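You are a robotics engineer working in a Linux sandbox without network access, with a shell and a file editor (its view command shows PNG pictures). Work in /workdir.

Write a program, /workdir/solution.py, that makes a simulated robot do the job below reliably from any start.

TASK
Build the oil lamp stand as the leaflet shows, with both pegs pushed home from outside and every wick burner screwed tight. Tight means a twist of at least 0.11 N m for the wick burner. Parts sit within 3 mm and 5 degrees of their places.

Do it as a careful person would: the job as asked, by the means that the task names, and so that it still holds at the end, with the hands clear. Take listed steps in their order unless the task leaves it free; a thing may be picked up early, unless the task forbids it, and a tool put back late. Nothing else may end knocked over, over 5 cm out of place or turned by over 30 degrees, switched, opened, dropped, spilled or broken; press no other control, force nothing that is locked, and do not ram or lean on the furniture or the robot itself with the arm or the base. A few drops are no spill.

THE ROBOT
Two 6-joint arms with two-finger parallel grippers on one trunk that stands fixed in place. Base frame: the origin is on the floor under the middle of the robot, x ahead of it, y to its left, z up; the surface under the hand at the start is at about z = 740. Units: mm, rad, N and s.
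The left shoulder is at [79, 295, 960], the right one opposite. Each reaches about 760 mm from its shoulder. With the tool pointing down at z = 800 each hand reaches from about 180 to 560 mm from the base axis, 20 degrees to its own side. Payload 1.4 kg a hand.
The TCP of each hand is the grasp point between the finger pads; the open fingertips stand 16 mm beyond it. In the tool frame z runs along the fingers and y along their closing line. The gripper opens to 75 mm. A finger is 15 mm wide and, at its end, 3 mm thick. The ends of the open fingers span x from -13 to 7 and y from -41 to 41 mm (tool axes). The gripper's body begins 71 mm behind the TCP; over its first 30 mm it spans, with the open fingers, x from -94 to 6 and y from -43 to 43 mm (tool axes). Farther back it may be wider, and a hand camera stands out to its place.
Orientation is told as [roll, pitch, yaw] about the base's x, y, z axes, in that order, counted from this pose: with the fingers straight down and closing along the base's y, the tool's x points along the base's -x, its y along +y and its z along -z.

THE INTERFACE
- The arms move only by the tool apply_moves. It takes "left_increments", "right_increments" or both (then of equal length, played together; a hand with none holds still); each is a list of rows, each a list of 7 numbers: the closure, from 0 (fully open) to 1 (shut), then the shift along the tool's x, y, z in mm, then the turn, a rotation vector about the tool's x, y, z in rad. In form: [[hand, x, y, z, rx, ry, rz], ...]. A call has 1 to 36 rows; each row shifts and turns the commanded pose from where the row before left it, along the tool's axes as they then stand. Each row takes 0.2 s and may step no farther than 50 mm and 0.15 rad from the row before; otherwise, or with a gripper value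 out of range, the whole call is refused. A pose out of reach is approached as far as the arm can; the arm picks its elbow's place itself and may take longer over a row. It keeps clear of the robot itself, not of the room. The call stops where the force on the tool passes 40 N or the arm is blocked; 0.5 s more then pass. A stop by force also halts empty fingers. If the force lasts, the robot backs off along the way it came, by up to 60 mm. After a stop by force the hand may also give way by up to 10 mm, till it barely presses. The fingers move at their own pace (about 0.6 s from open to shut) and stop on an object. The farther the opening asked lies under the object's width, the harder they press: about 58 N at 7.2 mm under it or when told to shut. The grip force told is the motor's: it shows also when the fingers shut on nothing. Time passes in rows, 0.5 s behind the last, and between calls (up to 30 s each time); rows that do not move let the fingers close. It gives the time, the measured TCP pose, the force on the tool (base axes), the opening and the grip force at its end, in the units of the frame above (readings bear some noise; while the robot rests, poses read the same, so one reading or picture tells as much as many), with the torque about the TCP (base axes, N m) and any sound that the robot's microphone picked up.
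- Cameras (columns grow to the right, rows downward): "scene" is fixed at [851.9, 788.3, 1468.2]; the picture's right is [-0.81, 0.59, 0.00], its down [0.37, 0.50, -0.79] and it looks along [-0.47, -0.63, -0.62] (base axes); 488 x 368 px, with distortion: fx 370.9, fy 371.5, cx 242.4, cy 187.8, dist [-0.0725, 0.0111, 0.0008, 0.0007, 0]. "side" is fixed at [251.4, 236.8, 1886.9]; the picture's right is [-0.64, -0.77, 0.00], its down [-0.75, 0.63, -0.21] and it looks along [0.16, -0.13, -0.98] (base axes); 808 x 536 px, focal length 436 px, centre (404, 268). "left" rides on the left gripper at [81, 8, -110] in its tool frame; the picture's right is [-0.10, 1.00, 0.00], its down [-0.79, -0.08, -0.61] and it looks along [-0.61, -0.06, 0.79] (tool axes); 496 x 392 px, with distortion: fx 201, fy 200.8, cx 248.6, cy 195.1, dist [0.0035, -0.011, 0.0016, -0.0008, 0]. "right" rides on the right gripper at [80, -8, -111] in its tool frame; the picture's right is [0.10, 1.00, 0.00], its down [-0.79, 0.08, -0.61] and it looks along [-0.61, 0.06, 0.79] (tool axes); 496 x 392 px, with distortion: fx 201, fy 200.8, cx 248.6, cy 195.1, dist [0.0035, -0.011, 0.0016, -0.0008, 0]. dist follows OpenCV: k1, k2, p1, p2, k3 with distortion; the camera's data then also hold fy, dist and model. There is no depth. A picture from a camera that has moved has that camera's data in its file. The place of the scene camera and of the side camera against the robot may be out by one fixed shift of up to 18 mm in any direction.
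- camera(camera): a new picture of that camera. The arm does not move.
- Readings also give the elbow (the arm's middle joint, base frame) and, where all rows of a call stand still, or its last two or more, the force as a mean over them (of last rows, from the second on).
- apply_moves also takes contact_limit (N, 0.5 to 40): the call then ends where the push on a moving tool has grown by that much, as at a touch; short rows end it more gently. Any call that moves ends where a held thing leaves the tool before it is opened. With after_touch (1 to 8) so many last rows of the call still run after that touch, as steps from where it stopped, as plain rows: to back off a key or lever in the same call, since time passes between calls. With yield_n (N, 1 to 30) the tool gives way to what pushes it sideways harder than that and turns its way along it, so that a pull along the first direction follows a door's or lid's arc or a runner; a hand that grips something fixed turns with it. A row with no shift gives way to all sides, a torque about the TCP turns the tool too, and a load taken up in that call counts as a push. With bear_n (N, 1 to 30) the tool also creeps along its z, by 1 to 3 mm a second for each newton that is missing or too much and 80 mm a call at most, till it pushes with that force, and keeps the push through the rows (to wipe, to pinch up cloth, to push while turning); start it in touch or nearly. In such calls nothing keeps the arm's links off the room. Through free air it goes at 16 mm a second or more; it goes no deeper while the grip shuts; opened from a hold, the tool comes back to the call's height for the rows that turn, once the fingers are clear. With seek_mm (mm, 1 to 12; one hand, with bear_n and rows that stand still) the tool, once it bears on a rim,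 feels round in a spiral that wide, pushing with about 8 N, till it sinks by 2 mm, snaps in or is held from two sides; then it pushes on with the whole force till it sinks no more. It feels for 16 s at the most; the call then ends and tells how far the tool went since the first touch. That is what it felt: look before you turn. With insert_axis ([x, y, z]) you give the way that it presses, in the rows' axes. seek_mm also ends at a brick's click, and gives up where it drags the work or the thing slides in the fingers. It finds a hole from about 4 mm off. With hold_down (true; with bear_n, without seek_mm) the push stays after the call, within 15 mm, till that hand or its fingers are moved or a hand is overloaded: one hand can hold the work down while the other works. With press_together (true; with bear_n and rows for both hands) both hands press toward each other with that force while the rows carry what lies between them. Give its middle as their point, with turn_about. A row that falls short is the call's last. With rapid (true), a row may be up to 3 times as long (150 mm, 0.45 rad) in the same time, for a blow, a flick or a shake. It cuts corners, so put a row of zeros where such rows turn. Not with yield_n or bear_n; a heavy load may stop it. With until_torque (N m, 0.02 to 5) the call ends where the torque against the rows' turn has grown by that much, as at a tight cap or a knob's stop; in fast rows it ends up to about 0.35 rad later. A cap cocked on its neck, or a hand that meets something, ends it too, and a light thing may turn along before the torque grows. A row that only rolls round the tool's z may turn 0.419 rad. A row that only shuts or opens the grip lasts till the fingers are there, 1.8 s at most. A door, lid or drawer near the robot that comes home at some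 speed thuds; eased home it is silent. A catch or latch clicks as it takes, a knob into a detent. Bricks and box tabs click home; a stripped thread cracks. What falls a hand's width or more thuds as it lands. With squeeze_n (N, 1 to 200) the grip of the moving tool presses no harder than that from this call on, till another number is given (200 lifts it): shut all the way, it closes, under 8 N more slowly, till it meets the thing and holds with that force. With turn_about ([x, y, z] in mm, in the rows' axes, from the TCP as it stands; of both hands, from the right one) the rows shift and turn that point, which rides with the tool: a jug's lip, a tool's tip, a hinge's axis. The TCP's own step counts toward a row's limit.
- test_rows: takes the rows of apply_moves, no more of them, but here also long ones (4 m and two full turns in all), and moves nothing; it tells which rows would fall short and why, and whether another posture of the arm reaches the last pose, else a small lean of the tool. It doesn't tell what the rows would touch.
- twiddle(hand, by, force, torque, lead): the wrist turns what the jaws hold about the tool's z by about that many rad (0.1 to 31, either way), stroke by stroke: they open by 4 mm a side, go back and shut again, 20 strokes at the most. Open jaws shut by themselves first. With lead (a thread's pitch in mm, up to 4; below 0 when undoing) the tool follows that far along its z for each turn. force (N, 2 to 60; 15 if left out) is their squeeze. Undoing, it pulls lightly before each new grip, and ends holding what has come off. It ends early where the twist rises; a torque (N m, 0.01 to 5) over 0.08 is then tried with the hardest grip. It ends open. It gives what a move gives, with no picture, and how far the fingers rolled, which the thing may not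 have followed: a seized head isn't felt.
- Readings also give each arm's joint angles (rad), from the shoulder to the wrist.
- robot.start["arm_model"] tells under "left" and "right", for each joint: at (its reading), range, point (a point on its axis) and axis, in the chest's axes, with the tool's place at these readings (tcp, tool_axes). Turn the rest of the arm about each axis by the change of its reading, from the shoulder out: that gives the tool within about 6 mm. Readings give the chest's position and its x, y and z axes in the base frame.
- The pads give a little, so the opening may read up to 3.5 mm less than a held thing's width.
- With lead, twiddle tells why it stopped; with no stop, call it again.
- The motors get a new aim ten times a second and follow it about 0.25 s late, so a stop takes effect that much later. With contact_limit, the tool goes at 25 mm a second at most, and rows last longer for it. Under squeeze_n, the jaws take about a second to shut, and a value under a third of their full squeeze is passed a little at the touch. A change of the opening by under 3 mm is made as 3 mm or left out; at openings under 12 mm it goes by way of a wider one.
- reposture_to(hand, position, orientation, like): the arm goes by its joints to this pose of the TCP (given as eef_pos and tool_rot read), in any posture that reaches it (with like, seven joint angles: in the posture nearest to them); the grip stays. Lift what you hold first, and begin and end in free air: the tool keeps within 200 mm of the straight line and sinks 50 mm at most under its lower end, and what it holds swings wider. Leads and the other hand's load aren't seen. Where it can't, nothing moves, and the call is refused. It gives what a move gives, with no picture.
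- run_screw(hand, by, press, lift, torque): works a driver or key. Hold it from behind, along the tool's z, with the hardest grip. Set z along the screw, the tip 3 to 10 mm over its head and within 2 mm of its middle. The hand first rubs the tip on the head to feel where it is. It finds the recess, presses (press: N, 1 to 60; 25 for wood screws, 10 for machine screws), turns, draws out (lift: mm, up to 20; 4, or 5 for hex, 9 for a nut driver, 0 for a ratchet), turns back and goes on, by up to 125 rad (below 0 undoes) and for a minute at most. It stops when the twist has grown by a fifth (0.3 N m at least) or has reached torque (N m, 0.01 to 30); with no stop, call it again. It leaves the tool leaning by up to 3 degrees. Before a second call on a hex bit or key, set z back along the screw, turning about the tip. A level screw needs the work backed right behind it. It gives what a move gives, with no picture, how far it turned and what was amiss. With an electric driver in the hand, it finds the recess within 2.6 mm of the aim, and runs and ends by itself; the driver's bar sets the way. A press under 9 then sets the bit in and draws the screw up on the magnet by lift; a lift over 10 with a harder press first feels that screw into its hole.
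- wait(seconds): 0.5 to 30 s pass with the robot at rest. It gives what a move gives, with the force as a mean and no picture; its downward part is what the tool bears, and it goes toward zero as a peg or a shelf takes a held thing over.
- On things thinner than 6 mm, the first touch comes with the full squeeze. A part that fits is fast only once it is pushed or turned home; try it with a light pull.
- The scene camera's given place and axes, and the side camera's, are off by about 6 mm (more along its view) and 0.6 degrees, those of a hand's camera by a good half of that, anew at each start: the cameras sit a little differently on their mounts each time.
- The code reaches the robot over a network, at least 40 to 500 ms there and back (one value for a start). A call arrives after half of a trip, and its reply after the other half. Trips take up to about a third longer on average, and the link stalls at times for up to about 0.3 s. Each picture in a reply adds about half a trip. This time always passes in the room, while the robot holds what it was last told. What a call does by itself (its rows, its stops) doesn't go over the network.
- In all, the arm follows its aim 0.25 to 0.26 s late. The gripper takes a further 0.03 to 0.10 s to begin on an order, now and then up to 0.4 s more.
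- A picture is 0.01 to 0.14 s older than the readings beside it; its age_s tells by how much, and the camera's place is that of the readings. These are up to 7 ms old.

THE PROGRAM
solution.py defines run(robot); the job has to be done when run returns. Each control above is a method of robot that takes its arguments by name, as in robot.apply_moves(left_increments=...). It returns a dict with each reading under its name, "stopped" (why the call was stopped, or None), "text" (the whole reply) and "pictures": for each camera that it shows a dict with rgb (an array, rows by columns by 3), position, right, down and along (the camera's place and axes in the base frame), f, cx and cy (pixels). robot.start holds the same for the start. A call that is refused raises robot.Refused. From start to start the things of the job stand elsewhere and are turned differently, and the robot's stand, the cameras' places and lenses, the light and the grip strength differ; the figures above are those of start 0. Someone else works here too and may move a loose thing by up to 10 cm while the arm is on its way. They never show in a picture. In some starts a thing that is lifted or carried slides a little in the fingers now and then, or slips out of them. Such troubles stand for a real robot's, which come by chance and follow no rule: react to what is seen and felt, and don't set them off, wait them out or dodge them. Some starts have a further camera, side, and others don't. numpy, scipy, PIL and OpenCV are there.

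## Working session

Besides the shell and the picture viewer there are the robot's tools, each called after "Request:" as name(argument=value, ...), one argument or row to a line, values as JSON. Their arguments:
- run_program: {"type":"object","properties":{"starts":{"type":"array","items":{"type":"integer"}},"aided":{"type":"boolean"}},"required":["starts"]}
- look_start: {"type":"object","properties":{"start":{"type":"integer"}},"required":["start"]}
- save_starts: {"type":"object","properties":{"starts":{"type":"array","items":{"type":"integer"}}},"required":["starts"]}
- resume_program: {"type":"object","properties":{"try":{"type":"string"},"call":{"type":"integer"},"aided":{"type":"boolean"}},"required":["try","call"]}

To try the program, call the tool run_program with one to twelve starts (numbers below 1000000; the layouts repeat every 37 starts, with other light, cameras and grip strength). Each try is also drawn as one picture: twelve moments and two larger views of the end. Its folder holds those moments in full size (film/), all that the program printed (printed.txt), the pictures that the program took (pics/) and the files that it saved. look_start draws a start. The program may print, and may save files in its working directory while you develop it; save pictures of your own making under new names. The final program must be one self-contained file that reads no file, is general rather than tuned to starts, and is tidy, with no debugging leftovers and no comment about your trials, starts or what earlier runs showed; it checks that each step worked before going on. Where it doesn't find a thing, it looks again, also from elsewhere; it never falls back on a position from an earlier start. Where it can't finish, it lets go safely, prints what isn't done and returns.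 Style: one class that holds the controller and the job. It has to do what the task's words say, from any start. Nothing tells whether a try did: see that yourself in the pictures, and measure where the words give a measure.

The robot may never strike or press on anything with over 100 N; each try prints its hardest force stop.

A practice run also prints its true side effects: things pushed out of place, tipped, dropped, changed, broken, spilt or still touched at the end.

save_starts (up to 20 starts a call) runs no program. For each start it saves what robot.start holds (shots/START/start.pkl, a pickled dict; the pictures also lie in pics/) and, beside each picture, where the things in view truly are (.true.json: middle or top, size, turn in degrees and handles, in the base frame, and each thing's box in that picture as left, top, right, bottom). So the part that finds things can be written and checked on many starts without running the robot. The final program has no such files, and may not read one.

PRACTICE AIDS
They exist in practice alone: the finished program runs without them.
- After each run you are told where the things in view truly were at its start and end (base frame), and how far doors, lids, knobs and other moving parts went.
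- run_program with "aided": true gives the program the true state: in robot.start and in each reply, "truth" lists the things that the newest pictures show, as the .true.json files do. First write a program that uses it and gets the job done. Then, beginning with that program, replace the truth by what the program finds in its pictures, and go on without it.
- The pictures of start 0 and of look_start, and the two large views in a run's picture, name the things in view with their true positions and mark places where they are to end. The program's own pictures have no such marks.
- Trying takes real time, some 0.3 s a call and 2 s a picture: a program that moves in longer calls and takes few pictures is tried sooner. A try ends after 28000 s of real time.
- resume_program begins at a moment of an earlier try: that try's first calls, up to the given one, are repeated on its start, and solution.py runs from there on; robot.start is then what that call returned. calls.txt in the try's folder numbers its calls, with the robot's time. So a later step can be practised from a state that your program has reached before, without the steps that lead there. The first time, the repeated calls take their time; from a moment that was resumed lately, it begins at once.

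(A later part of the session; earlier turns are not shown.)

```bash
cd /workdir && grep -v "  look\|  relax\| CK " runs/030_start2/ev.txt | cut -c1-170
```

```text
  35   61.6 map 0 140 1
  37   77.3 survey 19 missing []
  37   77.3 err [3.2, 5.1, 2.9, 3.9, 1.7, 1.2, 5.5, 3.0, 5.5, 5.0, 2.3, 2.3, 2.6, 1.5, 2.4, 2.5]
  37   77.3 MOVE post[300.0, -337.0, 740.0] right -> seat [464.0, -186.0, 748.0] w 36 tilt 0 0
  45   95.1   shut [35.5] [36]
  54  109.2   tap rim 22 [-0.4, 0.5, 25.5] [0.6, 0.1, 15.4, 0.1, -0.3, 0.1] up 0
  56  111.6   sink -3.0 [0.1, 0.3, 15.2, 0.0, 0.0, 0.1] [0.2, 0.2, -0.4, -0.2, -0.2, 0.1] [0.6, 0.6, 5.5]
  60  116.4   confirm post [0.1, 0.3, -0.9, -0.0, -0.2, 0.2] [-0.2, 0.1, -0.1, -0.1, -0.1, 0.1]
  60  116.4 MOVE post[570.0, 16.0, 740.0] left -> seat [453.0, 170.0, 748.0] w 24 tilt 45 45
  69  138.0   shut [23.5] [24]
  83  156.5   tap rim 22 [0.0, -0.7, 26.2] [-0.2, 0.8, 13.7, -0.0, -0.0, -0.1] up 0
  85  159.6   sink -3.0 [0.2, -1.4, 14.9, -0.1, -0.1, -0.0] [0.2, -1.4, 0.2, -0.2, -0.1, -0.0] [-2.8, 0.5, 7.5]
  89  165.5   confirm post [-0.1, -1.3, 0.4, -0.1, -0.3, 0.1] [-0.1, -0.2, 0.2, 0.1, -0.2, 0.1]
  89  165.5 RAIL
 108  199.3   shut [55.7, 55.7] [56, 56]
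 111  201.3   rail [[24.7, 125.8, -60.0], [24.6, 132.5, -60.8]] 0.4 [[0.2, -0.5, -3.1], [0.5, 1.0, -3.5]]
 115  211.3   rail [[-0.1, 0.5, 56.0], [-0.1, 2.2, 54.9]] 0.4 [[-5.4, 1.4, -1.4], [-6.8, -1.7, -1.4]]
 118  213.5   rail [[-0.9, 0.1, 46.4], [-0.9, -1.7, 46.2]] 0.1 [[0.4, 0.1, 1.0], [0.0, -1.4, 0.5]]
 121  215.3   rail [[-0.3, -0.1, 46.5], [-0.3, -2.1, 47.2]] -0.1 [[4.1, -1.0, 1.0], [0.4, -1.4, -0.3]]
 124  217.1   rail [[-0.8, -0.6, 45.5], [-0.8, -1.9, 45.6]] -0.1 [[3.2, 0.5, -1.6], [-0.6, -1.2, 1.7]]
 127  218.8   rail [[-0.4, -0.5, 45.4], [-0.4, -2.2, 45.1]] -0.1 [[2.2, -1.4, -0.5], [-0.4, -0.7, 0.9]]
 130  221.3   rail [[-0.5, 0.6, 35.4], [-0.5, -0.7, 36.3]] -0.2 [[-0.8, 0.5, 1.4], [0.8, -0.7, 1.4]]
 133  223.9   rail [[-0.8, -0.2, 20.5], [-0.8, -0.5, 19.6]] 0.2 [[-0.9, 0.3, 1.0], [1.1, -0.8, 1.1]]
 136  226.4   rail [[-0.5, -0.0, 5.1], [-0.5, -0.6, 5.5]] 0.1 [[0.6, 0.1, 0.5], [-0.1, -1.0, 1.1]]
 139  228.6   rail [[-0.6, 0.1, 0.5], [-0.6, -0.9, 0.3]] 0.1 [[-0.1, 0.1, 5.0], [2.5, -0.5, 4.5]]
 146  237.2   confirm rail [-1.4, -0.6, 1.5, 0.1, -0.2, -0.2] [-0.8, -0.3, 0.4, 0.1, -0.2, -0.1]
 146  237.2 MOVE peg[237.0, 17.0, 748.0] right -> seat [464.0, -179.0, 844.0] w 16 tilt 10 10
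 155  259.4   shut [14.9] [16]
 171  280.5   tap rim 30 [-1.2, -0.3, 34.4] [-2.0, 1.3, 17.7, -0.3, -0.2, -0.3] up 1
 173  282.4   sink 9 [-2.8, 1.0, 18.5, -0.3, 0.1, -0.3] [-3.2, 0.6, 10.0, -0.6, 0.1, -0.2] [-3.8, -1.1, 0.1]
 179  292.9   confirm peg [-3.1, 0.3, 11.3, -0.5, -0.4, -0.1] [0.2, -0.2, 15.3, -0.1, 0.4, -0.1]
 179  292.9 MOVE peg[245.0, 144.0, 748.0] left -> seat [454.0, 162.0, 844.0] w 16 tilt 10 10
 188  315.0   shut [15.1] [16]
 201  332.3   tap rim 30 [0.5, -0.2, 33.9] [1.6, 0.8, 17.3, -0.0, -0.0, 0.3] up -1
 203  334.2   sink 9 [1.6, -0.4, 16.5, -0.1, -0.2, 0.0] [1.9, 0.4, 12.0, -0.2, -0.9, 0.1] [-5.1, 3.4, -0.4]
 207  339.1   confirm peg [2.2, -0.0, 13.4, 0.2, -0.4, 0.8] [0.1, -0.0, 14.8, 0.3, -0.2, 0.8]
 207  339.1 PUSH [[0.2, -0.2, 15.3, -0.1, 0.4, -0.1], [0.1, -0.0, 14.8, 0.3, -0.2, 0.8]]
 220  358.6   press [(4, 14.2), (4, 15.8)]
 222  361.5   press [(4, 0.9), (4, 0.0)]
 224  364.5   press [(7, 0.6), (7, 0.2)]
 226  367.4   press [(10, -0.1), (10, 0.3)]
 236  395.4   pushed [[0.1, -0.1, -2.2, 0.1, 0.2, 0.3], [-0.1, -0.2, -0.8, 0.6, -0.6, -0.1]]
 236  395.4 MOVE green[460.0, 415.0, 740.0] left -> seat [455.0, 117.0, 825.0] w 44 tilt 10 10
 245  415.5   shut [42.5] [44]
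 258  433.1   tap rim 12 [-0.3, 0.6, 15.9] [-0.4, -0.6, 5.6, -0.3, 0.1, 0.0] up 0
 260  435.3   sink -3.0 [-1.5, -1.9, 6.1, -0.4, 0.1, 0.0] [-1.9, -1.9, -2.1, -0.4, 0.2, 0.0] [0.1, 0.4, 1.4]
 266  444.2   confirm green [-1.7, -2.1, -2.9, 1.1, -0.4, 0.0] [0.0, 0.0, -0.2, 0.0, 0.0, -0.0]
 266  444.2 MOVE green[409.0, -467.0, 740.0] right -> seat [463.0, -133.0, 824.0] w 44 tilt 10 10
 277  466.3   shut [42.7] [44]
 294  489.2   tap rim 12 [0.5, -0.2, 16.1] [-0.5, 0.2, 4.8, 0.2, 0.2, -0.0] up 0
 296  491.2   sink -3.0 [0.0, 0.1, 5.2, 0.3, 0.1, -0.0] [0.1, 0.0, -0.9, 0.1, -0.0, 0.0] [0.4, -0.3, 2.7]
 300  496.0   confirm green [-0.1, 0.1, -1.4, 0.4, 0.3, -0.0] [-0.2, 0.2, -0.3, -0.0, 0.0, 0.0]
 300  496.0 MOVE yellow[367.0, -287.0, 740.0] right -> seat [461.0, -57.0, 824.0] w 44 tilt 10 10
 308  511.8   shut [43.0] [44]
 329  539.5   tap rim 12 [-0.0, -0.6, 16.5] [0.4, 0.3, 5.7, -0.1, -0.1, 0.0] up 0
 331  541.7   sink -3.0 [-0.1, -0.7, 6.1, -0.1, -0.1, 0.0] [-0.5, -0.2, -0.3, -0.3, -0.2, 0.0] [2.4, 1.1, 5.7]
 335  546.4   confirm yellow [-0.7, 0.1, -0.7, -0.2, 0.3, 0.0] [-0.4, 0.2, -0.2, -0.1, -0.1, 0.0]
 335  546.4 MOVE yellow[605.0, 297.0, 740.0] left -> seat [458.0, 39.0, 824.0] w 44 tilt 20 20
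 344  568.5   shut [42.5] [44]
 355  583.7   tap rim 12 [-0.0, 0.5, 15.0] [-0.6, 0.0, 5.9, 0.0, -0.1, 0.0] up 0
 357  585.9   sink -3.0 [-1.7, -1.4, 6.9, 0.0, -0.1, 0.0] [-1.9, -0.1, -0.8, 0.2, -0.2, 0.0] [0.3, -0.8, 3.9]
 361  590.6   confirm yellow [-1.6, -0.6, -0.4, 0.2, -0.0, 0.0] [-0.8, -0.1, 0.2, 0.1, -0.2, 0.0]
 361  590.6 MOVE burner[444.0, 323.0, 740.0] left -> seat [458.0, 38.0, 873.0] w 30 tilt 10 10
 370  607.6   shut [28.8] [30]
 388  632.3   tap rim 9.7 [0.1, -0.3, 13.3] [0.9, 0.2, 4.5, 0.2, -0.2, 0.0] up 0
 390  633.9   sink 3.2 [-0.0, -0.6, 4.9, 0.2, -0.1, 0.0] [0.5, -0.3, 5.6, 0.1, -0.1, 0.0] [0.0, -0.8, 2.0]
 394  638.9   confirm burner [0.0, -0.2, 5.8, 0.1, -0.0, 0.0] [0.1, -0.1, 6.0, 0.1, 0.0, -0.0]
 394  638.9 SCREW burner[458.0, 39.0, 873.0]
 394  638.9   grip left tilt 10 [6.81, 4.45]
 404  660.1   stroke h6.33 f11 tw0.110 lag[2.0, -8.0, 1.0, 2.0, 8.0, -10.0] F[-2.3, 1.8, -0.9]
 413  680.5   stroke h5.84 f18 tw0.090 lag[1.0, -16.0, -1.0, 3.0, 7.0, -6.0] F[2.9, -1.6, 0.4]
 420  699.2   stroke h4.99 f18 tw0.120 lag[1.0, -17.0, 3.0, 1.0, 2.0, -6.0] F[3.8, -2.3, 1.9]
 429  719.7   stroke h4.16 f18 tw0.100 lag[-0.0, -12.0, -2.0, 5.0, 10.0, -7.0] F[-2.4, 2.4, 0.2]
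 436  738.0   stroke h3.36 f18 tw0.080 lag[1.0, -12.0, 1.0, 2.0, 8.0, -8.0] F[-1.1, 0.6, 0.7]
 443  756.6   stroke h2.51 f18 tw0.100 lag[1.0, -18.0, 4.0, -2.0, 5.0, -6.0] F[2.9, -1.7, 1.3]
 451  776.4   stroke h1.88 f18 tw0.100 lag[1.0, -15.0, 0.0, 1.0, 10.0, -6.0] F[-3.7, 1.6, -0.8]
 460  797.0   stroke h1.09 f18 tw0.150 lag[3.0, -9.0, 0.0, 3.0, 17.0, -7.0] F[0.6, 0.3, 0.7]
 469  817.5   stroke h0.39 f22 tw0.190 lag[2.0, -16.0, 9.0, -10.0, 12.0, -17.0] F[0.9, -0.1, 0.3]
 477  837.4   stroke h0.14 f26 tw0.230 lag[-2.0, -23.0, -8.0, 10.0, 8.0, -19.0] F[-3.3, 2.4, -0.2]
 478  840.5 MOVE burner[356.0, 334.0, 740.0] left -> seat [455.0, 117.0, 873.0] w 30 tilt 10 10
 491  863.5   shut [28.8] [30]
 504  882.1   tap rim 9.7 [0.5, -0.0, 13.8] [0.2, 1.4, 8.6, 0.1, -0.1, 0.0] up 0
 506  884.1   sink 13.7 [-0.4, 1.1, 8.7, 0.1, -0.1, 0.0] [-0.1, -0.3, 17.5, -0.2, 0.0, 0.0] [-2.3, 0.2, -1.8]
 519  898.0   tap rim 9.7 [0.4, -0.1, 13.3] [-1.0, 0.7, 4.4, -0.1, 0.2, 0.0] up 0
 521  899.7   sink 3.2 [-1.5, -0.8, 4.6, -0.3, 0.2, 0.0] [-1.1, -0.1, 4.8, -0.3, 0.3, 0.0] [0.1, 1.0, 3.4]
 526  905.4   confirm burner [-0.8, -0.8, 5.3, -0.1, 0.5, 0.0] [-0.2, -0.1, 6.1, 0.0, 0.1, -0.0]
 526  905.4 SCREW burner[455.0, 116.0, 873.0]
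 526  905.4   grip left tilt 0 [7.07, 4.71]
 534  924.9   stroke h6.23 f11 tw0.080 lag[0.0, 8.0, -16.0, 14.0, 4.0, -5.0] F[2.9, -1.9, 0.8]
 543  945.8   stroke h5.64 f18 tw0.050 lag[2.0, -7.0, -15.0, 18.0, 10.0, -3.0] F[1.3, -0.3, 0.1]
 549  963.1   stroke h5.13 f18 tw0.090 lag[2.0, -6.0, -10.0, 12.0, 9.0, -5.0] F[1.7, -0.3, 1.0]
 556  981.7   stroke h4.50 f18 tw0.050 lag[1.0, 5.0, -20.0, 19.0, 9.0, -7.0] F[2.8, -1.5, 0.5]
 564 1001.6   stroke h3.72 f18 tw0.090 lag[0.0, -2.0, -7.0, 8.0, 12.0, -5.0] F[2.6, -0.3, 0.9]
 571 1020.2   stroke h2.90 f18 tw0.120 lag[1.0, -13.0, 6.0, -2.0, 8.0, -4.0] F[-4.4, 2.3, -2.0]
 579 1040.2   stroke h2.11 f18 tw0.090 lag[-0.0, -1.0, -14.0, 14.0, 5.0, -5.0] F[0.5, -0.6, 0.4]
 588 1061.1   stroke h1.20 f18 tw0.080 lag[-1.0, 3.0, -7.0, 9.0, 14.0, -13.0] F[1.9, -0.1, 0.5]
 594 1078.6   stroke h0.54 f18 tw0.130 lag[-1.0, -4.0, -12.0, 11.0, 10.0, -19.0] F[2.2, -1.3, 1.5]
 602 1098.3   stroke h-0.12 f22 tw0.210 lag[1.0, 2.0, -23.0, 26.0, 21.0, -22.0] F[3.3, -1.6, 0.6]
 610 1118.0   stroke h-0.36 f26 tw0.180 lag[-0.0, 2.0, -33.0, 37.0, 21.0, -15.0] F[2.9, -2.3, 3.0]
 618 1138.0   stroke h-0.09 f30 tw0.220 lag[0.0, -7.0, -28.0, 28.0, 14.0, -25.0] F[-0.6, 0.8, -0.3]
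 619 1141.0 MOVE burner[295.0, -273.0, 740.0] right -> seat [462.0, -134.0, 873.0] w 30 tilt 10 10
 630 1165.4   shut [29.0] [30]
 639 1180.2   tap rim 9.7 [0.4, -0.3, 13.7] [-0.7, 0.1, 5.9, -0.3, -0.1, 0.0] up 0
 641 1182.1   sink 3.2 [-0.2, 0.2, 6.0, -0.2, -0.0, 0.0] [-0.0, 0.0, 6.1, -0.5, -0.1, 0.0] [1.5, -0.7, 4.6]
 645 1187.0   confirm burner [0.2, -0.2, 6.3, -0.6, -0.3, 0.0] [0.1, -0.0, 6.4, -0.2, -0.1, 0.0]
 645 1187.0 SCREW burner[462.0, -133.0, 873.0]
 645 1187.0   grip right tilt 10 [7.85, 5.5]
 654 1207.3   stroke h5.75 f11 tw0.060 lag[-0.0, 5.0, -12.0, 8.0, -15.0, 10.0] F[-1.6, -0.6, -0.1]
 663 1227.5   stroke h4.97 f18 tw0.050 lag[-2.0, -4.0, -12.0, 9.0, -13.0, 6.0] F[-2.6, -0.9, -0.3]
 671 1246.8   stroke h4.23 f18 tw0.060 lag[-1.0, 2.0, -14.0, 13.0, -16.0, 9.0] F[-0.3, 0.3, -0.5]
 678 1265.3   stroke h3.53 f18 tw0.050 lag[-1.0, 4.0, -21.0, 19.0, -16.0, 0.0] F[-0.1, 0.2, -0.3]
 685 1283.5   stroke h2.73 f18 tw0.040 lag[-2.0, 0.0, -10.0, 9.0, -15.0, 7.0] F[0.3, -0.7, 0.2]
 693 1302.8   stroke h2.10 f18 tw0.040 lag[-1.0, -1.0, -7.0, 8.0, -12.0, 7.0] F[-0.8, 0.6, -0.5]
 702 1323.4   stroke h1.26 f18 tw0.050 lag[0.0, 2.0, -15.0, 15.0, -13.0, 4.0] F[1.3, 0.6, 0.5]
 709 1341.6   stroke h0.52 f18 tw0.120 lag[4.0, -7.0, -5.0, 8.0, -12.0, 15.0] F[-2.4, -1.3, -1.7]
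 715 1359.1   stroke h-0.39 f22 tw0.200 lag[1.0, -3.0, -8.0, 10.0, -18.0, 20.0] F[0.4, -0.5, -0.3]
 723 1378.5   stroke h-0.35 f26 tw0.190 lag[-0.0, -3.0, -9.0, 9.0, -20.0, 21.0] F[-3.2, -0.8, -1.2]
 730 1396.6   stroke h-0.34 f30 tw0.180 lag[4.0, -7.0, -28.0, 26.0, -10.0, 19.0] F[2.0, 1.1, 0.8]
 737 1415.2   stroke h-0.35 f32 tw0.200 lag[4.0, -11.0, -24.0, 18.0, -5.0, 22.0] F[1.1, 1.3, 2.4]
 746 1436.5   stroke h-0.35 f32 tw0.270 lag[4.0, -10.0, -24.0, 23.0, -15.0, 27.0] F[0.3, 0.2, 0.0]
 747 1439.3 MOVE burner[560.0, -131.0, 740.0] right -> seat [460.0, -57.0, 873.0] w 30 tilt 40 40
 758 1457.6   shut [29.0] [30]
 775 1480.3   tap rim 9.7 [-0.1, 0.3, 13.3] [0.4, 0.0, 5.9, -0.2, 0.0, 0.0] up 0
 777 1482.1   sink 3.2 [0.5, -0.6, 6.4, -0.3, -0.0, 0.0] [1.4, -0.3, 6.5, -0.4, -0.0, 0.0] [-1.4, 0.0, 4.4]
 781 1487.4   confirm burner [0.5, -0.8, 6.4, 0.4, -0.7, 0.0] [-0.0, -0.1, 6.7, 0.2, -0.3, 0.0]
 781 1487.4 SCREW burner[460.0, -56.0, 874.0]
 781 1487.4   grip right tilt 20 [8.12, 5.76]
 790 1510.1   stroke h6.30 f11 tw0.020 lag[-0.0, -12.0, 13.0, -9.0, 5.0, 6.0] F[1.5, 0.1, 1.4]
 799 1531.4   stroke h5.72 f18 tw0.050 lag[-2.0, -13.0, 10.0, -11.0, 12.0, 4.0] F[-1.6, -0.6, -1.0]
 806 1550.5   stroke h4.99 f18 tw0.070 lag[-3.0, -14.0, 15.0, -12.0, 10.0, 8.0] F[0.0, -1.6, 0.1]
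 815 1572.6   stroke h4.29 f18 tw0.050 lag[-2.0, -19.0, 18.0, -12.0, 11.0, 4.0] F[-0.3, -0.2, 1.3]
 822 1591.7   stroke h3.53 f18 tw0.070 lag[-2.0, -15.0, 11.0, -9.0, 11.0, 9.0] F[-0.9, -1.2, -0.5]
 829 1610.8   stroke h2.89 f18 tw0.040 lag[-2.0, -13.0, 8.0, -8.0, 14.0, 4.0] F[-1.1, -1.4, -0.1]
 838 1632.3   stroke h2.21 f18 tw0.080 lag[-1.0, -14.0, 3.0, -5.0, 17.0, 5.0] F[-1.6, -1.3, -0.5]
 847 1653.7   stroke h1.43 f18 tw0.220 lag[-2.0, -14.0, 12.0, -7.0, 13.0, 17.0] F[-3.4, -2.2, -1.0]
 856 1675.2   stroke h0.68 f18 tw0.200 lag[-2.0, -6.0, 3.0, 4.0, 10.0, 23.0] F[-0.6, 0.0, 1.0]
 865 1696.5   stroke h0.63 f18 tw0.210 lag[-2.0, -12.0, 9.0, -8.0, 19.0, 20.0] F[-2.9, -2.0, 0.0]
 872 1715.7   stroke h0.44 f22 tw0.170 lag[-0.0, -16.0, -1.0, 2.0, 17.0, 21.0] F[1.9, 1.2, 1.3]
 879 1735.0   stroke h0.12 f26 tw0.180 lag[-2.0, -18.0, -0.0, -3.0, 12.0, 23.0] F[1.5, 0.7, 1.6]
 886 1753.9   stroke h0.44 f30 tw0.210 lag[-3.0, -28.0, 2.0, -11.0, 17.0, 29.0] F[1.2, 1.1, 2.8]
 888 1757.3 MOVE chimney[317.0, 497.0, 740.0] left -> seat [455.0, 118.0, 867.0] w 38 tilt 10 10
 899 1780.3   shut [37.7] [38]
 913 1802.1   tap rim 14 [-0.1, -0.4, 19.2] [-0.6, -1.3, 9.7, -0.4, 0.2, 0.0] up 0
 915 1804.8   sink -3.0 [-1.1, -2.0, 10.1, -0.5, 0.3, 0.0] [-1.2, -2.7, -1.6, -0.6, 0.4, 0.0] [-0.7, 1.3, 1.7]
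 921 1813.8   confirm chimney [-1.7, -3.0, -1.5, -0.1, 0.6, 0.0] [-0.4, -1.2, -0.1, -0.0, -0.0, 0.0]
 921 1813.8 MOVE chimney[435.0, -355.0, 740.0] right -> seat [462.0, -134.0, 866.0] w 38 tilt 20 20
 926 1828.7   LOSE chimney[435.0, -355.0, 740.0] check
 926 1828.7 SETBACK Setback the chimney is not where it was advance>carry_out>pick>approach>check
 926 1828.7 RECOVER
 939 1859.5   missing []
 939 1859.5 MOVE chimney[436.0, -355.0, 740.0] right -> seat [462.0, -134.0, 866.0] w 38 tilt 20 20
 947 1875.0   shut [37.9] [38]
 955 1888.3   tap rim 14 [-0.1, -0.2, 19.2] [-0.3, -0.8, 8.3, -0.0, 0.1, 0.0] up 0
 957 1890.7   sink -3.0 [-0.1, -0.5, 8.3, 0.0, 0.0, -0.0] [-0.3, -1.7, 0.3, -0.1, 0.0, 0.0] [0.3, 0.4, 6.0]
 967 1907.3   confirm chimney [0.2, -2.6, 0.5, -0.5, 0.2, 0.0] [1.5, -2.9, -0.4, 0.1, 0.9, -0.0]
 967 1907.3 SETBACK Setback the chimney does not sit right advance>carry_out>insert>confirm
 967 1907.3 RECOVER
 970 1911.6   missing []
 970 1911.6 MOVE chimney[465.0, -132.0, 866.0] right -> seat [462.0, -133.0, 866.0] w 38 tilt 20 20
 979 1926.8   shut [38.2] [38]
 991 1940.5   tap rim 14 [-0.0, -0.2, 18.6] [-0.2, -1.6, 8.6, -0.0, 0.0, 0.0] up 0
 993 1943.0   sink -3.0 [0.2, -1.4, 8.6, -0.0, -0.0, 0.0] [-0.1, -1.6, -1.0, 0.2, -0.0, 0.0] [-0.7, -0.8, 3.1]
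 997 1947.7   confirm chimney [0.5, -1.2, -1.0, -0.4, 0.2, 0.0] [0.3, -0.2, -0.1, -0.1, 0.0, 0.0]
 997 1947.7 MOVE chimney[610.0, -314.0, 740.0] right -> seat [461.0, -55.0, 866.0] w 38 tilt 30 30
1005 1963.2   shut [37.9] [38]
1016 1979.0   tap rim 14 [0.2, 0.4, 17.2] [0.3, 0.4, 7.7, 0.0, 0.1, -0.0] up 0
1018 1981.4   sink -3.0 [0.7, -0.1, 8.2, -0.1, -0.0, 0.0] [1.4, -0.4, -0.1, -0.1, -0.1, 0.0] [-0.1, -0.5, 4.3]
1022 1986.3   confirm chimney [0.8, 0.1, 0.5, 0.5, 0.1, -0.0] [1.1, -0.4, 0.1, 0.1, 0.0, -0.0]
1022 1986.3 MOVE chimney[559.0, 176.0, 740.0] left -> seat [457.0, 41.0, 866.0] w 38 tilt 30 30
1031 2007.9   shut [36.7] [38]
1050 2032.8   tap rim 14 [0.0, 1.0, 16.6] [0.2, -0.0, 8.3, 0.2, -0.2, 0.0] up 0
1052 2035.3   sink -3.0 [-0.4, -1.0, 9.0, 0.4, -0.1, 0.0] [-0.7, -0.9, -0.2, 0.3, -0.1, 0.0] [-0.4, 0.4, 4.7]
1056 2040.2   confirm chimney [-0.3, 0.0, 0.5, 0.7, -0.5, 0.0] [-0.6, -0.5, 0.1, 0.1, -0.1, 0.0]
1056 2040.2 MOVE finial[276.0, -418.0, 740.0] right -> seat [459.0, -8.0, 825.0] w 14 tilt 30 30
1065 2061.1   shut [13.0] [14]
1086 2092.6   tap rim 12 [0.3, 1.7, 14.7] [-1.0, -1.1, 7.3, -0.0, -0.0, 0.1] up 0
1088 2095.0   sink -3.0 [-1.1, -0.2, 6.6, 0.1, 0.1, 0.2] [0.1, 0.6, 0.5, 0.0, -0.1, 0.2] [5.1, 2.8, 4.4]
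1092 2100.1   confirm finial [0.2, -0.1, -0.1, 0.7, -0.5, -0.1] [-0.1, -0.2, -0.0, 0.5, -0.2, 0.1]
1093 2106.7 END []
```

```bash
cd /workdir && grep -v "  look\|  relax\| CK \|stroke" runs/030_start6/ev.txt | cut -c1-170 | awk '$1>780' ; grep "stroke" runs/030_start6/ev.txt | awk '{printf "%s %s %s | ", $4,$5,$6}'
```

```text
 841 1763.9 MOVE burner[244.0, -249.0, 740.0] right -> seat [462.0, -152.0, 873.0] w 30 tilt 0 0
 853 1794.1   shut [28.8] [30]
 874 1827.8   tap rim 9.7 [-1.4, -0.0, 13.7] [2.0, -0.6, 4.7, -0.1, -0.1, 0.0] up 0
 876 1829.8   sink 3.2 [1.7, -1.1, 5.0, -0.3, -0.2, 0.0] [1.2, -1.7, 4.8, -0.4, -0.1, 0.0] [2.3, 1.2, 3.3]
 880 1836.1   confirm burner [0.2, -1.6, 5.0, 0.0, -0.4, 0.0] [-0.1, -0.6, 6.2, 0.3, -0.3, 0.0]
 880 1836.1 SCREW burner[463.0, -152.0, 873.0]
 880 1836.1   grip right tilt 0 [7.85, 5.5]
 954 2054.1 MOVE chimney[465.0, -327.0, 740.0] right -> seat [465.0, -76.0, 867.0] w 38 tilt 20 20
 962 2072.9   shut [37.6] [38]
 981 2102.7   tap rim 14 [1.8, 0.4, 18.2] [-1.9, 0.1, 5.7, -0.1, 0.1, 0.0] up 0
 983 2105.4   sink -3.0 [0.2, 0.4, 6.6, -0.0, -0.1, 0.0] [1.1, 1.8, -0.6, -0.1, -0.1, 0.0] [1.0, 0.6, 4.0]
 987 2110.6   confirm chimney [0.9, 1.6, -0.1, 0.3, -0.1, 0.0] [0.8, 1.6, -0.0, 0.1, -0.0, 0.0]
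 987 2110.6 MOVE chimney[361.0, 383.0, 740.0] left -> seat [472.0, 99.0, 866.0] w 38 tilt 10 10
1001 2138.4   shut [37.6] [38]
1022 2172.7   tap rim 14 [-0.3, 1.6, 15.6] [-0.1, -1.3, 8.1, -0.1, 0.0, 0.0] up 0
1024 2175.8   sink -3.0 [-1.0, -0.6, 8.0, -0.1, 0.1, 0.0] [-1.3, -1.4, -0.1, -0.2, 0.1, 0.0] [5.5, -2.2, 2.8]
1034 2196.2   confirm chimney [-2.3, -2.2, 0.0, -0.7, 0.1, 0.0] [-2.6, -2.7, 0.3, -1.9, 0.4, 0.0]
1034 2196.2 SETBACK Setback the chimney does not sit right advance>carry_out>insert>confirm
1034 2196.2 RECOVER
1037 2201.4   missing []
1037 2201.4 MOVE chimney[574.0, 227.0, 740.0] left -> seat [472.0, 99.0, 866.0] w 38 tilt 20 20
1045 2216.2   shut [36.8] [38]
1049 2219.4 SETBACK Setback no clear way for the left arm advance>carry_out>insert>travel>route
1049 2219.4 RECOVER
1061 2237.3   missing []
1061 2237.3 MOVE chimney[256.0, -155.0, 740.0] right -> seat [462.0, -152.0, 866.0] w 38 tilt 10 10
1071 2263.9   shut [37.6] [38]
1082 2284.4   tap rim 14 [0.2, 0.1, 18.7] [0.3, -0.2, 8.6, -0.2, -0.0, 0.0] up 0
1084 2287.3   sink -3.0 [0.5, -0.5, 8.7, -0.3, -0.1, 0.0] [0.8, -0.1, 0.3, -0.4, -0.1, 0.0] [1.5, 1.7, 5.2]
1088 2292.7   confirm chimney [0.8, -1.0, 0.6, -0.2, -0.6, 0.0] [0.7, -1.1, 0.1, 0.0, -0.1, 0.0]
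1088 2292.7 MOVE chimney[572.0, 228.0, 739.0] left -> seat [472.0, 99.0, 866.0] w 38 tilt 20 20
1093 2309.1   LOSE chimney[572.0, 227.0, 740.0] check
1093 2309.1 SETBACK Setback the chimney is not where it was advance>carry_out>pick>approach>check
1093 2309.1 RECOVER
1122 2405.4   missing []
1122 2405.4 MOVE chimney[475.0, 95.0, 866.0] left -> seat [472.0, 99.0, 866.0] w 38 tilt 21 20
1130 2420.9   shut [37.6] [38]
1150 2450.2   tap rim 14 [-1.5, -0.7, 19.4] [-0.2, -0.5, 8.9, -0.0, 0.2, 0.0] up 0
1152 2453.3   sink -3.0 [-0.5, -0.1, 10.0, -0.0, 0.3, 0.0] [-2.0, -0.5, -1.6, -0.5, 0.5, 0.0] [1.3, -0.1, 4.3]
1156 2458.8   confirm chimney [-1.7, -0.9, -1.5, -0.3, 0.6, 0.0] [-0.7, 0.4, -0.2, -0.1, 0.1, 0.0]
1156 2458.8 MOVE chimney[572.0, 229.0, 740.0] left -> seat [469.0, 23.0, 866.0] w 38 tilt 20 20
1168 2481.4   shut [37.6] [38]
1184 2507.1   tap rim 14 [-0.1, -0.1, 18.0] [-0.5, -1.1, 10.5, -0.1, 0.1, 0.0] up 0
1186 2510.4   sink -3.0 [-0.7, -0.8, 10.7, -0.3, 0.1, 0.0] [-1.0, -0.9, -2.0, -0.3, -0.0, 0.0] [-0.9, 0.9, 0.6]
1198 2537.0   confirm chimney [-2.5, -1.3, -0.9, 1.2, -1.1, 0.0] [-2.7, 0.6, -0.1, 2.9, 0.7, -0.0]
1198 2537.0 SETBACK Setback the chimney does not sit right advance>carry_out>insert>confirm
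1198 2537.0 RECOVER
1201 2542.7   missing []
1201 2542.7 MOVE chimney[469.0, 19.0, 866.0] left -> seat [470.0, 22.0, 866.0] w 38 tilt 18 20
1209 2559.2   shut [38.0] [38]
1222 2577.4   tap rim 14 [-0.5, -0.1, 18.3] [0.8, 0.0, 6.2, 0.1, -0.2, 0.0] up 0
1224 2580.3   sink -3.0 [0.3, -0.1, 7.0, 0.0, -0.0, 0.0] [0.2, 0.2, -0.7, -0.0, -0.1, 0.0] [-0.2, -0.1, 2.2]
1228 2585.5   confirm chimney [0.1, 0.6, -0.2, 0.7, -0.4, 0.0] [0.1, 0.4, 0.0, 0.1, -0.1, 0.0]
1228 2585.5 MOVE finial[568.0, -130.0, 740.0] right -> seat [467.0, -26.0, 825.0] w 14 tilt 30 30
1237 2611.8   shut [12.8] [14]
1258 2651.2 SETBACK Setback out of the right arm's reach advance>carry_out>insert>enter>align>settle>glide>through
1258 2651.2 RECOVER
1260 2655.7 SETBACK Setback out of the right arm's reach recover>let_go>set_down>travel
1260 2655.7 RECOVER
1262 2657.6 SETBACK Setback out of the right arm's reach recover>let_go>set_down>travel
1262 2657.6 RECOVER
1264 2659.5 SETBACK Setback out of the right arm's reach recover>let_go>set_down>travel
1264 2659.5 RECOVER
1266 2661.4 SETBACK Setback out of the right arm's reach recover>let_go>set_down>travel
1266 2661.4 RECOVER
1268 2663.3 SETBACK Setback out of the right arm's reach recover>let_go>set_down>travel
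1268 2663.3 RECOVER
1270 2665.1 SETBACK Setback out of the right arm's reach recover>let_go>set_down>travel
1270 2665.1 RECOVER
1272 2667.0 SETBACK Setback out of the right arm's reach recover>let_go>set_down>travel
1272 2667.0 RECOVER
1274 2668.9 SETBACK Setback out of the right arm's reach recover>let_go>set_down>travel
1274 2668.9 RECOVER
1276 2670.8 SETBACK Setback out of the right arm's reach recover>let_go>set_down>travel
1278 2672.7 END ['finial']
h5.73 f11 tw0.030 | h5.24 f18 tw0.110 | h4.80 f18 tw0.080 | h4.00 f18 tw0.080 | h3.27 f18 tw0.020 | h2.49 f18 tw0.060 | h1.44 f18 tw0.080 | h0.68 f18 tw0.120 | h-0.60 f22 tw0.200 | h-0.99 f26 tw0.190 | h-0.75 f30 tw0.180 | h-0.72 f32 tw0.170 | h-0.75 f32 tw0.230 | h6.48 f11 tw0.060 | h6.08 f18 tw0.070 | h5.30 f18 tw0.080 | h4.59 f18 tw0.080 | h3.82 f18 tw0.050 | h3.12 f18 tw0.060 | h2.36 f18 tw0.080 | h1.54 f18 tw0.170 | h0.69 f18 tw0.220 | h-0.13 f22 tw0.200 | h-0.91 f26 tw0.210 | h6.28 f11 tw0.080 | h5.51 f18 tw0.050 | h4.78 f18 tw0.110 | h3.93 f18 tw0.040 | h3.21 f18 tw0.080 | h2.41 f18 tw0.070 | h1.68 f18 tw0.080 | h0.94 f18 tw0.210 | h0.35 f22 tw0.180 | h0.29 f26 tw0.110 | h0.37 f30 tw0.230 | h5.99 f11 tw0.080 | h5.53 f18 tw0.090 | h4.76 f18 tw0.070 | h3.98 f18 tw0.040 | h3.33 f18 tw0.040 | h2.50 f18 tw0.070 | h1.82 f18 tw0.050 | h0.92 f18 tw0.140 | h0.14 f22 tw0.150 | h-0.40 f26 tw0.180 | h-0.36 f30 tw0.210 | 
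```

```bash
cd /workdir && grep -v "  look\|  relax\| CK \|stroke" runs/030_start27/ev.txt | cut -c1-170 | head -90
```

```text
  35   71.9 map 0 128 3
  35   71.9 survey 19 missing []
  35   71.9 err [2.9, 6.3, 2.0, 3.2, 2.4, 1.3, 4.6, 2.7, 3.5, 2.2, 3.5, 99.0, 3.9, 3.4, 2.5, 2.4]
  35   71.9 MOVE post[318.0, 224.0, 740.0] left -> seat [403.0, 131.0, 748.0] w 36 tilt 10 10
  47  108.8   shut [35.4] [36]
  58  127.8   tap rim 22 [-0.6, -0.3, 25.7] [-0.3, 1.0, 19.9, -0.0, -0.0, -0.2] up 0
  60  130.0   sink 26 [-1.0, -0.2, 20.1, -0.2, -0.0, -0.3] [-0.6, -0.8, 23.7, 0.1, -0.0, -0.3] [1.3, -0.6, -1.6]
  76  150.8   tap rim 22 [-2.1, -0.2, 26.7] [0.2, -1.1, 21.9, -0.2, 0.2, 0.1] up 0
  79  173.1   feel [0.2, -1.1, 21.9, -0.2, 0.2, 0.1] [-0.2, -2.4, 22.8, -0.8, 0.9, -0.0]
  81  175.1   sink 26 [-3.0, -1.7, 23.4, -0.9, 1.0, -0.1] [-3.8, -2.3, 26.0, -0.9, 0.9, -0.2] [-0.2, 0.1, -1.8]
  92  189.0   tap rim 22 [-0.2, 0.6, 25.8] [0.6, 0.9, 16.4, 0.1, -0.3, 0.2] up 0
  94  192.2   sink -3.0 [-1.2, 0.2, 16.8, -0.0, -0.1, 0.1] [0.0, 0.7, 0.6, 0.0, -0.2, 0.1] [1.2, 1.4, 5.6]
  98  198.2   confirm post [-0.1, 0.0, 0.7, 0.5, -0.8, 0.4] [-0.4, -0.1, 0.2, 0.3, -0.4, 0.4]
  98  198.2 MOVE post[400.0, -315.0, 740.0] right -> seat [403.0, -225.0, 748.0] w 24 tilt 0 0
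 107  219.8   shut [23.5] [24]
 123  241.8   tap rim 22 [0.4, -0.3, 25.9] [-0.9, -0.1, 19.9, -0.0, 0.1, 0.0] up 0
 125  244.0   sink 26 [0.4, 0.0, 20.4, -0.0, -0.1, 0.1] [1.0, -1.5, 25.5, -0.1, -0.1, 0.2] [-0.3, 0.9, -2.3]
 132  253.2   tap rim 22 [0.5, 0.4, 26.0] [-0.4, -0.7, 17.7, 0.0, -0.0, -0.1] up 0
 134  256.5   sink -3.0 [0.3, -0.5, 17.9, 0.1, -0.1, 0.1] [1.0, -0.6, -0.6, 0.2, -0.1, 0.1] [0.3, -0.4, 4.1]
 138  262.0   confirm post [0.8, -0.3, -1.2, 0.0, -0.2, 0.3] [0.3, 0.0, -0.1, -0.1, 0.1, -0.1]
 138  262.0 RAIL
 156  308.0   shut [55.7, 55.7] [56, 56]
 159  310.2   rail [[27.0, 104.9, -58.4], [26.9, 94.3, -58.3]] 0.2 [[-0.7, -0.1, -3.0], [0.6, 0.1, -3.0]]
 162  319.3   rail [[-1.9, 0.4, 54.5], [-1.9, -0.0, 55.4]] 0.3 [[-5.5, 1.9, -2.0], [-5.4, -1.8, -1.3]]
 165  322.4   rail [[0.6, -1.1, 44.7], [0.6, 0.4, 45.4]] 0.0 [[0.9, 0.1, 1.4], [-0.6, -1.8, 0.1]]
 168  325.1   rail [[0.3, -1.3, 45.3], [0.3, 0.5, 45.1]] -0.0 [[-2.4, 2.3, 0.2], [2.9, 0.4, -0.2]]
 171  327.8   rail [[0.3, -0.6, 44.1], [0.3, 0.0, 44.4]] -0.1 [[-4.9, 2.6, -1.5], [2.3, 1.4, -0.9]]
 174  331.1   rail [[-0.5, -0.5, 36.2], [-0.5, -0.2, 35.5]] -0.1 [[0.3, 0.1, 0.9], [0.1, 1.0, 0.5]]
 177  334.6   rail [[-0.0, -0.3, 19.7], [-0.0, 0.2, 18.6]] 0.1 [[1.1, -0.7, 0.2], [0.8, 0.3, 0.3]]
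 180  337.9   rail [[0.2, -0.5, 5.7], [0.2, 1.1, 4.4]] 0.2 [[1.8, 0.8, 0.5], [-1.5, -0.5, 1.3]]
 183  340.9   rail [[0.5, -0.9, -0.1], [0.5, 1.0, 0.0]] 0.1 [[0.6, 0.3, 4.0], [-2.1, -0.2, 2.6]]
 190  352.5   confirm rail [0.9, -0.2, 1.0, 0.1, 0.2, 0.2] [0.7, -0.1, 0.5, 0.1, 0.2, 0.2]
 190  352.5 MOVE peg[237.0, -204.0, 748.0] right -> seat [404.0, -217.0, 844.0] w 16 tilt 0 0
 200  383.4   shut [15.1] [16]
 214  408.6   tap rim 30 [-0.4, 0.6, 33.9] [0.6, -0.4, 14.8, 0.1, -0.1, -0.0] up 1
 216  411.4   sink 9 [0.5, -0.2, 15.4, 0.1, 0.3, -0.1] [0.9, -0.4, 10.7, 0.1, 0.3, -0.4] [-3.4, -1.9, -0.4]
 220  417.1   confirm peg [0.4, -0.2, 11.3, -0.1, -0.3, -0.3] [0.0, -0.1, 11.2, -0.0, -0.1, -0.3]
 220  417.1 MOVE peg[220.0, -75.0, 748.0] left -> stop [298.0, 417.0, 748.0] w 52 tilt 10 10
 230  446.1   shut [51.0] [52]
 244  472.5 MOVE peg[296.0, 417.0, 749.0] left -> seat [403.0, 122.0, 845.0] w 16 tilt 10 10
 252  490.2   shut [15.1] [16]
 265  512.0   tap rim 30 [0.5, -0.5, 34.5] [1.9, 2.0, 18.1, -0.1, -0.4, 0.2] up -1
 267  514.4   sink 9 [1.6, 1.2, 16.6, -0.2, -0.3, 0.0] [1.9, 1.7, 10.6, -0.3, -0.9, -0.2] [-3.2, 2.6, -0.4]
 273  523.8   confirm peg [2.4, 1.1, 10.4, -0.0, -0.7, 0.4] [0.2, 0.3, 11.8, -1.0, 0.0, 0.5]
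 273  523.8 PUSH [[0.2, -0.1, 11.4, 0.2, 0.2, -0.3], [0.2, 0.3, 11.8, -1.0, 0.0, 0.5]]
 282  541.4   LOSE chimney[782.0, 485.0, 740.0] weed
 285  547.1   press [(4, 11.7), (4, 12.4)]
 287  550.5   press [(4, 0.2), (4, 0.7)]
 289  554.0   press [(7, 0.1), (7, 0.4)]
 291  557.3   press [(10, 18.7), (10, 2.5)]
 301  587.2   pushed [[0.2, -0.2, -1.4, 0.6, 0.7, -0.1], [0.2, 0.1, 2.7, -0.2, 0.8, -0.2]]
 301  587.2 SETBACK Setback a peg is not home yet advance>push_pegs
 301  587.2 RECOVER
 304  592.8   missing []
 304  592.8 PUSH [[0.2, -0.2, -1.4, 0.6, 0.7, -0.1], [0.2, 0.1, 2.7, -0.2, 0.8, -0.2]]
 317  620.4   press [(4, 0.5), (4, 0.5)]
 319  623.8   press [(7, 0.3), (7, 0.4)]
 321  627.2   press [(10, 0.4), (10, 0.2)]
 323  630.6   press [(13, 60.5), (13, 5.9)]
 333  659.3   pushed [[0.1, -0.2, -1.8, 0.5, 0.3, 0.2], [0.1, -0.1, 3.7, 0.0, 0.4, 0.0]]
 333  659.3 SETBACK Setback a peg is not home yet advance>push_pegs
 333  659.3 RECOVER
 336  665.0   missing []
 336  665.0 PUSH [[0.1, -0.2, -1.8, 0.5, 0.3, 0.2], [0.1, -0.1, 3.7, 0.0, 0.4, 0.0]]
 353  698.0   press [(4, 2.9), (4, 0.5)]
 355  701.3   press [(4, 0.1), (4, 0.1)]
 357  704.7   press [(7, -0.1), (7, 0.2)]
 359  708.1   press [(10, 0.0), (10, 0.2)]
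 361  711.5   press [(13, 0.4), (13, -0.2)]
 363  715.0   press [(16, 19.8), (16, 1.8)]
 375  754.0   pushed [[0.0, -0.6, -0.8, 0.3, -0.1, -0.1], [0.1, 0.0, 2.9, -0.2, 0.3, 0.1]]
 375  754.0 SETBACK Setback a peg is not home yet advance>push_pegs
 375  754.0 RECOVER
 378  759.6   missing []
 378  759.6 PUSH [[0.0, -0.6, -0.8, 0.3, -0.1, -0.1], [0.1, 0.0, 2.9, -0.2, 0.3, 0.1]]
 393  791.6   press [(4, 1.0), (4, -0.2)]
 395  795.0   press [(7, -0.1), (7, 0.5)]
 397  798.4   press [(10, 2.7), (10, 8.8)]
 407  828.4   pushed [[0.3, -0.6, 9.3, 1.9, 0.9, 0.3], [0.1, 0.0, 0.8, -0.6, 0.4, -0.0]]
 407  828.4 SETBACK Setback a peg is not home yet advance>push_pegs
 407  828.4 RECOVER
 410  834.1   missing []
 410  834.1 PUSH [[0.3, -0.6, 9.3, 1.9, 0.9, 0.3], [0.1, 0.0, 0.8, -0.6, 0.4, -0.0]]
 423  862.1   press [(4, 2.4), (4, 7.5)]
 425  865.5   press [(4, -0.1), (4, 0.7)]
 427  868.9   press [(7, -0.2), (7, 1.0)]
 429  872.3   press [(10, -0.3), (10, 0.7)]
 431  875.7   press [(13, 17.6), (13, 6.2)]
 441  906.8   pushed [[0.3, -0.4, 0.9, 1.2, 1.0, -0.2], [0.1, 0.1, 3.2, -0.6, 0.4, 0.0]]
 441  906.8 SETBACK Setback a peg is not home yet advance>push_pegs
```

```bash
cd /workdir && grep -v "  look\|  relax\| CK \|stroke" runs/030_start15/ev.txt | cut -c1-150 | awk '$1<330'; grep -h "press\|pushed" runs/030_start6/ev.txt runs/030_start15/ev.txt | cut -c1-150 | head -30
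```

```text
  35   67.8 map 0 148 1
  35   67.8 survey 19 missing []
  35   67.8 err [4.0, 5.8, 3.3, 4.1, 3.3, 2.2, 4.1, 2.9, 5.9, 3.9, 3.2, 3.6, 4.5, 3.0, 2.5, 3.0]
  35   67.8 MOVE post[562.0, -13.0, 740.0] right -> seat [458.0, -158.0, 748.0] w 24 tilt 30 30
  43   99.1   shut [23.4] [24]
  54  117.0   tap rim 22 [-0.4, -0.4, 26.4] [-0.2, 1.6, 20.7, 0.4, 0.2, 0.0] up 0
  56  119.0   sink 26 [-0.8, 0.7, 21.8, 0.3, 0.1, 0.0] [-1.5, 1.1, 24.3, 0.5, 0.2, -0.1] [-0.1, 0.6, -3.0]
  66  130.3   tap rim 22 [-0.6, 0.1, 26.9] [1.1, 1.5, 21.1, 0.3, 0.0, 0.1] up 0
  67  137.6   feel [1.1, 1.5, 21.1, 0.3, 0.0, 0.1] [2.3, -1.2, 18.1, -0.5, -0.0, -0.2]
  69  141.0   sink -3.0 [0.8, -1.3, 18.6, -0.5, 0.1, -0.4] [0.9, -1.3, -0.7, -0.6, 0.1, -0.5] [-0.8, -0.2, 5.6]
  73  146.7   confirm post [0.4, -1.3, 0.1, 0.1, -0.1, -0.5] [0.1, -0.3, 0.2, 0.2, -0.0, -0.7]
  73  146.7 MOVE post[560.0, 43.0, 740.0] left -> seat [459.0, 199.0, 748.0] w 24 tilt 30 30
  81  171.1   shut [23.4] [24]
 101  202.2   tap rim 22 [1.1, -0.3, 25.3] [-1.3, -1.0, 21.4, -0.1, 0.2, -0.1] up 0
 103  204.1   sink 26 [-0.0, -3.7, 22.8, -0.6, 0.1, 0.1] [0.3, -4.0, 24.8, -0.7, 0.1, 0.1] [0.2, 0.0, -2.4]
 109  211.1   tap rim 22 [0.2, 0.3, 26.4] [0.2, -1.3, 21.6, -0.3, -0.3, 0.2] up 0
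 112  233.0   feel [0.2, -1.3, 21.6, -0.3, -0.3, 0.2] [2.4, -5.7, 23.2, -1.1, 0.2, -0.2]
 114  234.7   sink 26 [0.7, -6.0, 23.9, -1.1, 0.4, -0.3] [0.5, -5.5, 26.4, -0.8, 0.3, -0.3] [1.6, -1.2, -2.1]
 122  243.7   tap rim 22 [-0.6, -0.9, 26.1] [-0.8, -0.7, 21.4, 0.2, 0.1, 0.0] up 0
 124  245.7   sink 26 [0.1, -3.1, 22.6, -0.2, 0.1, 0.1] [0.2, -3.5, 25.4, 0.0, 0.0, 0.1] [-0.2, -0.2, -2.6]
 130  252.9   tap rim 22 [0.1, -0.3, 25.9] [0.4, 1.2, 20.9, 0.0, -0.1, -0.0] up 0
 133  274.7   feel [0.4, 1.2, 20.9, 0.0, -0.1, -0.0] [1.6, -5.6, 23.2, -1.3, 0.2, -0.2]
 135  276.6   sink 26 [-0.0, -5.9, 23.5, -1.3, 0.3, -0.5] [-0.6, -5.3, 27.5, -1.5, 0.4, -0.5] [0.5, -0.2, -3.2]
 144  287.0   tap rim 22 [-0.2, 0.1, 25.7] [0.5, -0.4, 21.3, -0.1, 0.1, -0.0] up 0
 146  288.9   sink 26 [0.4, -2.0, 22.6, -0.2, 0.1, -0.0] [-0.2, -2.8, 26.3, -0.6, 0.2, -0.0] [0.9, 0.1, -2.9]
 161  306.7   tap rim 22 [0.5, -1.2, 25.7] [-0.5, -1.6, 21.1, -0.2, 0.1, -0.1] up 0
 164  328.6   feel [-0.5, -1.6, 21.1, -0.2, 0.1, -0.1] [1.6, -5.7, 23.0, -1.0, 0.5, -0.4]
 166  330.5   sink 26 [0.2, -6.2, 23.7, -1.0, 0.5, -0.6] [-0.5, -6.8, 26.1, -1.0, 0.5, -0.5] [-0.9, 0.2, -3.9]
 171  336.4   tap rim 22 [-0.0, 1.1, 25.7] [-0.7, -0.4, 21.3, -0.3, -0.1, 0.2] up 0
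 173  338.4   sink 26 [0.2, -2.6, 22.5, -0.8, -0.1, 0.2] [-0.4, -3.0, 26.9, -0.9, -0.0, 0.1] [-1.5, -0.1, -3.4]
 178  344.1   tap rim 22 [-0.4, 0.1, 26.2] [1.0, 0.9, 21.4, 0.4, -0.2, 0.1] up 0
 181  365.9   feel [1.0, 0.9, 21.4, 0.4, -0.2, 0.1] [1.4, -4.8, 23.1, -1.1, 0.1, -0.4]
 183  367.9   sink 26 [0.1, -4.9, 23.3, -1.0, 0.1, -0.6] [-0.7, -4.2, 26.1, -1.0, 0.1, -0.7] [0.3, 0.7, -2.8]
 189  375.2   tap rim 22 [-0.5, 0.3, 26.7] [-0.2, 0.7, 20.8, 0.1, -0.0, -0.2] up 0
 191  377.3   sink 26 [0.3, 1.7, 21.4, 4.3, -0.2, -0.1] [-0.0, 1.7, 26.7, 4.2, -0.2, -0.1] [0.2, -0.1, -3.6]
 195  382.3   tap rim 22 [0.6, 1.8, 26.8] [0.9, 1.7, 21.1, -0.5, -0.0, -0.1] up 0
 198  404.1   feel [0.9, 1.7, 21.1, -0.5, -0.0, -0.1] [1.6, -4.5, 22.9, -1.1, 0.2, -0.5]
 200  406.1   sink 26 [0.1, -4.7, 23.5, -1.2, 0.3, -0.6] [-0.3, -4.0, 26.5, -1.3, 0.3, -0.6] [-1.2, -0.3, -2.7]
 215  423.9   tap rim 22 [0.3, 0.8, 25.2] [0.1, -1.0, 22.0, -0.5, -0.0, 0.0] up 0
 217  426.1   sink 26 [0.4, 0.7, 21.4, 2.3, -0.0, 0.1] [-0.7, -2.8, 28.2, 1.7, 0.2, 0.1] [1.9, -0.1, -2.7]
 225  434.8   tap rim 22 [-1.0, -0.6, 26.1] [-0.4, -1.3, 21.9, -0.3, -0.3, 0.1] up 0
 228  456.7   feel [-0.4, -1.3, 21.9, -0.3, -0.3, 0.1] [1.9, -3.6, 23.6, -0.5, -0.1, 0.1]
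 230  458.6   sink 26 [0.2, -3.4, 23.4, -0.7, -0.0, -0.2] [-0.6, -2.9, 25.2, -0.4, -0.3, -0.2] [0.0, 0.1, -2.9]
 230  458.6 SETBACK Setback the post does not find its seat advance>carry_out>insert>enter
 230  458.6 RECOVER
 245  482.8   missing []
 245  482.8 MOVE post[563.0, 43.0, 744.0] left -> seat [459.0, 199.0, 748.0] w 36 tilt 40 40
 256  502.1   shut [35.4] [36]
 276  528.6   tap rim 22 [-0.9, -1.6, 26.4] [1.4, -2.2, 23.9, -0.3, -0.0, 0.3] up 0
 278  530.5   sink 26 [-0.5, -2.7, 25.0, -0.5, -0.1, 0.3] [-0.6, -1.6, 27.4, -0.3, 0.1, 0.2] [0.3, 0.4, -3.3]
 289  544.3   tap rim 22 [0.5, -0.1, 25.4] [-0.3, -1.0, 24.2, -0.2, 0.4, 0.2] up 0
 292  566.3   feel [-0.3, -1.0, 24.2, -0.2, 0.4, 0.2] [3.4, -5.2, 25.8, -0.9, 0.4, -0.0]
 294  568.1   sink 26 [-0.0, -5.1, 26.4, -1.0, 0.5, -0.2] [-0.1, -4.4, 25.8, -0.8, 0.6, -0.3] [-1.2, 0.1, 1.1]
 306  581.9   tap rim 22 [-0.2, -0.8, 25.8] [1.1, -0.1, 24.4, 0.0, 0.2, 0.3] up 0
 308  583.8   sink 26 [-0.4, -0.6, 25.2, -0.2, 0.2, 0.3] [0.7, -0.8, 26.9, -0.1, 0.3, 0.5] [-0.9, 0.5, -2.4]
 317  593.8   tap rim 22 [-0.2, 0.7, 26.0] [-0.8, 0.2, 24.2, -0.1, 0.6, 0.2] up 0
 320  615.6   feel [-0.8, 0.2, 24.2, -0.1, 0.6, 0.2] [1.7, -6.3, 26.6, -1.4, 0.5, -0.4]
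 322  617.4   sink 26 [-1.0, -5.8, 26.4, -1.5, 0.5, -0.5] [-2.2, -4.8, 25.4, -1.3, 0.6, -0.5] [2.8, 2.1, 2.3]
 110  212.2   press [(6, 1.7)]
 288  528.9   press [(4, 4.5), (4, 10.2)]
 290  532.1   press [(4, -0.2), (4, 1.2)]
 292  535.4   press [(7, 0.1), (7, 0.8)]
 294  539.0   press [(10, 11.6), (10, 3.1)]
 296  542.3   press [(10, 0.3), (10, -0.2)]
 306  570.5   pushed [[0.1, -0.1, -1.9, 0.3, 0.5, 0.2], [-0.1, -0.2, -0.0, 0.7, -0.2, -0.0]]
 631 1127.4   press [(4, 7.4), (4, 11.4)]
 633 1130.6   press [(4, 0.3), (4, 0.7)]
 635 1133.8   press [(7, 0.2), (7, 0.7)]
 637 1136.9   press [(10, 3.1), (10, 18.1)]
 647 1163.6   pushed [[0.0, -0.1, 0.7, -0.2, -0.1, 0.2], [-0.1, -0.1, -1.3, 0.3, -0.3, 0.2]]
```

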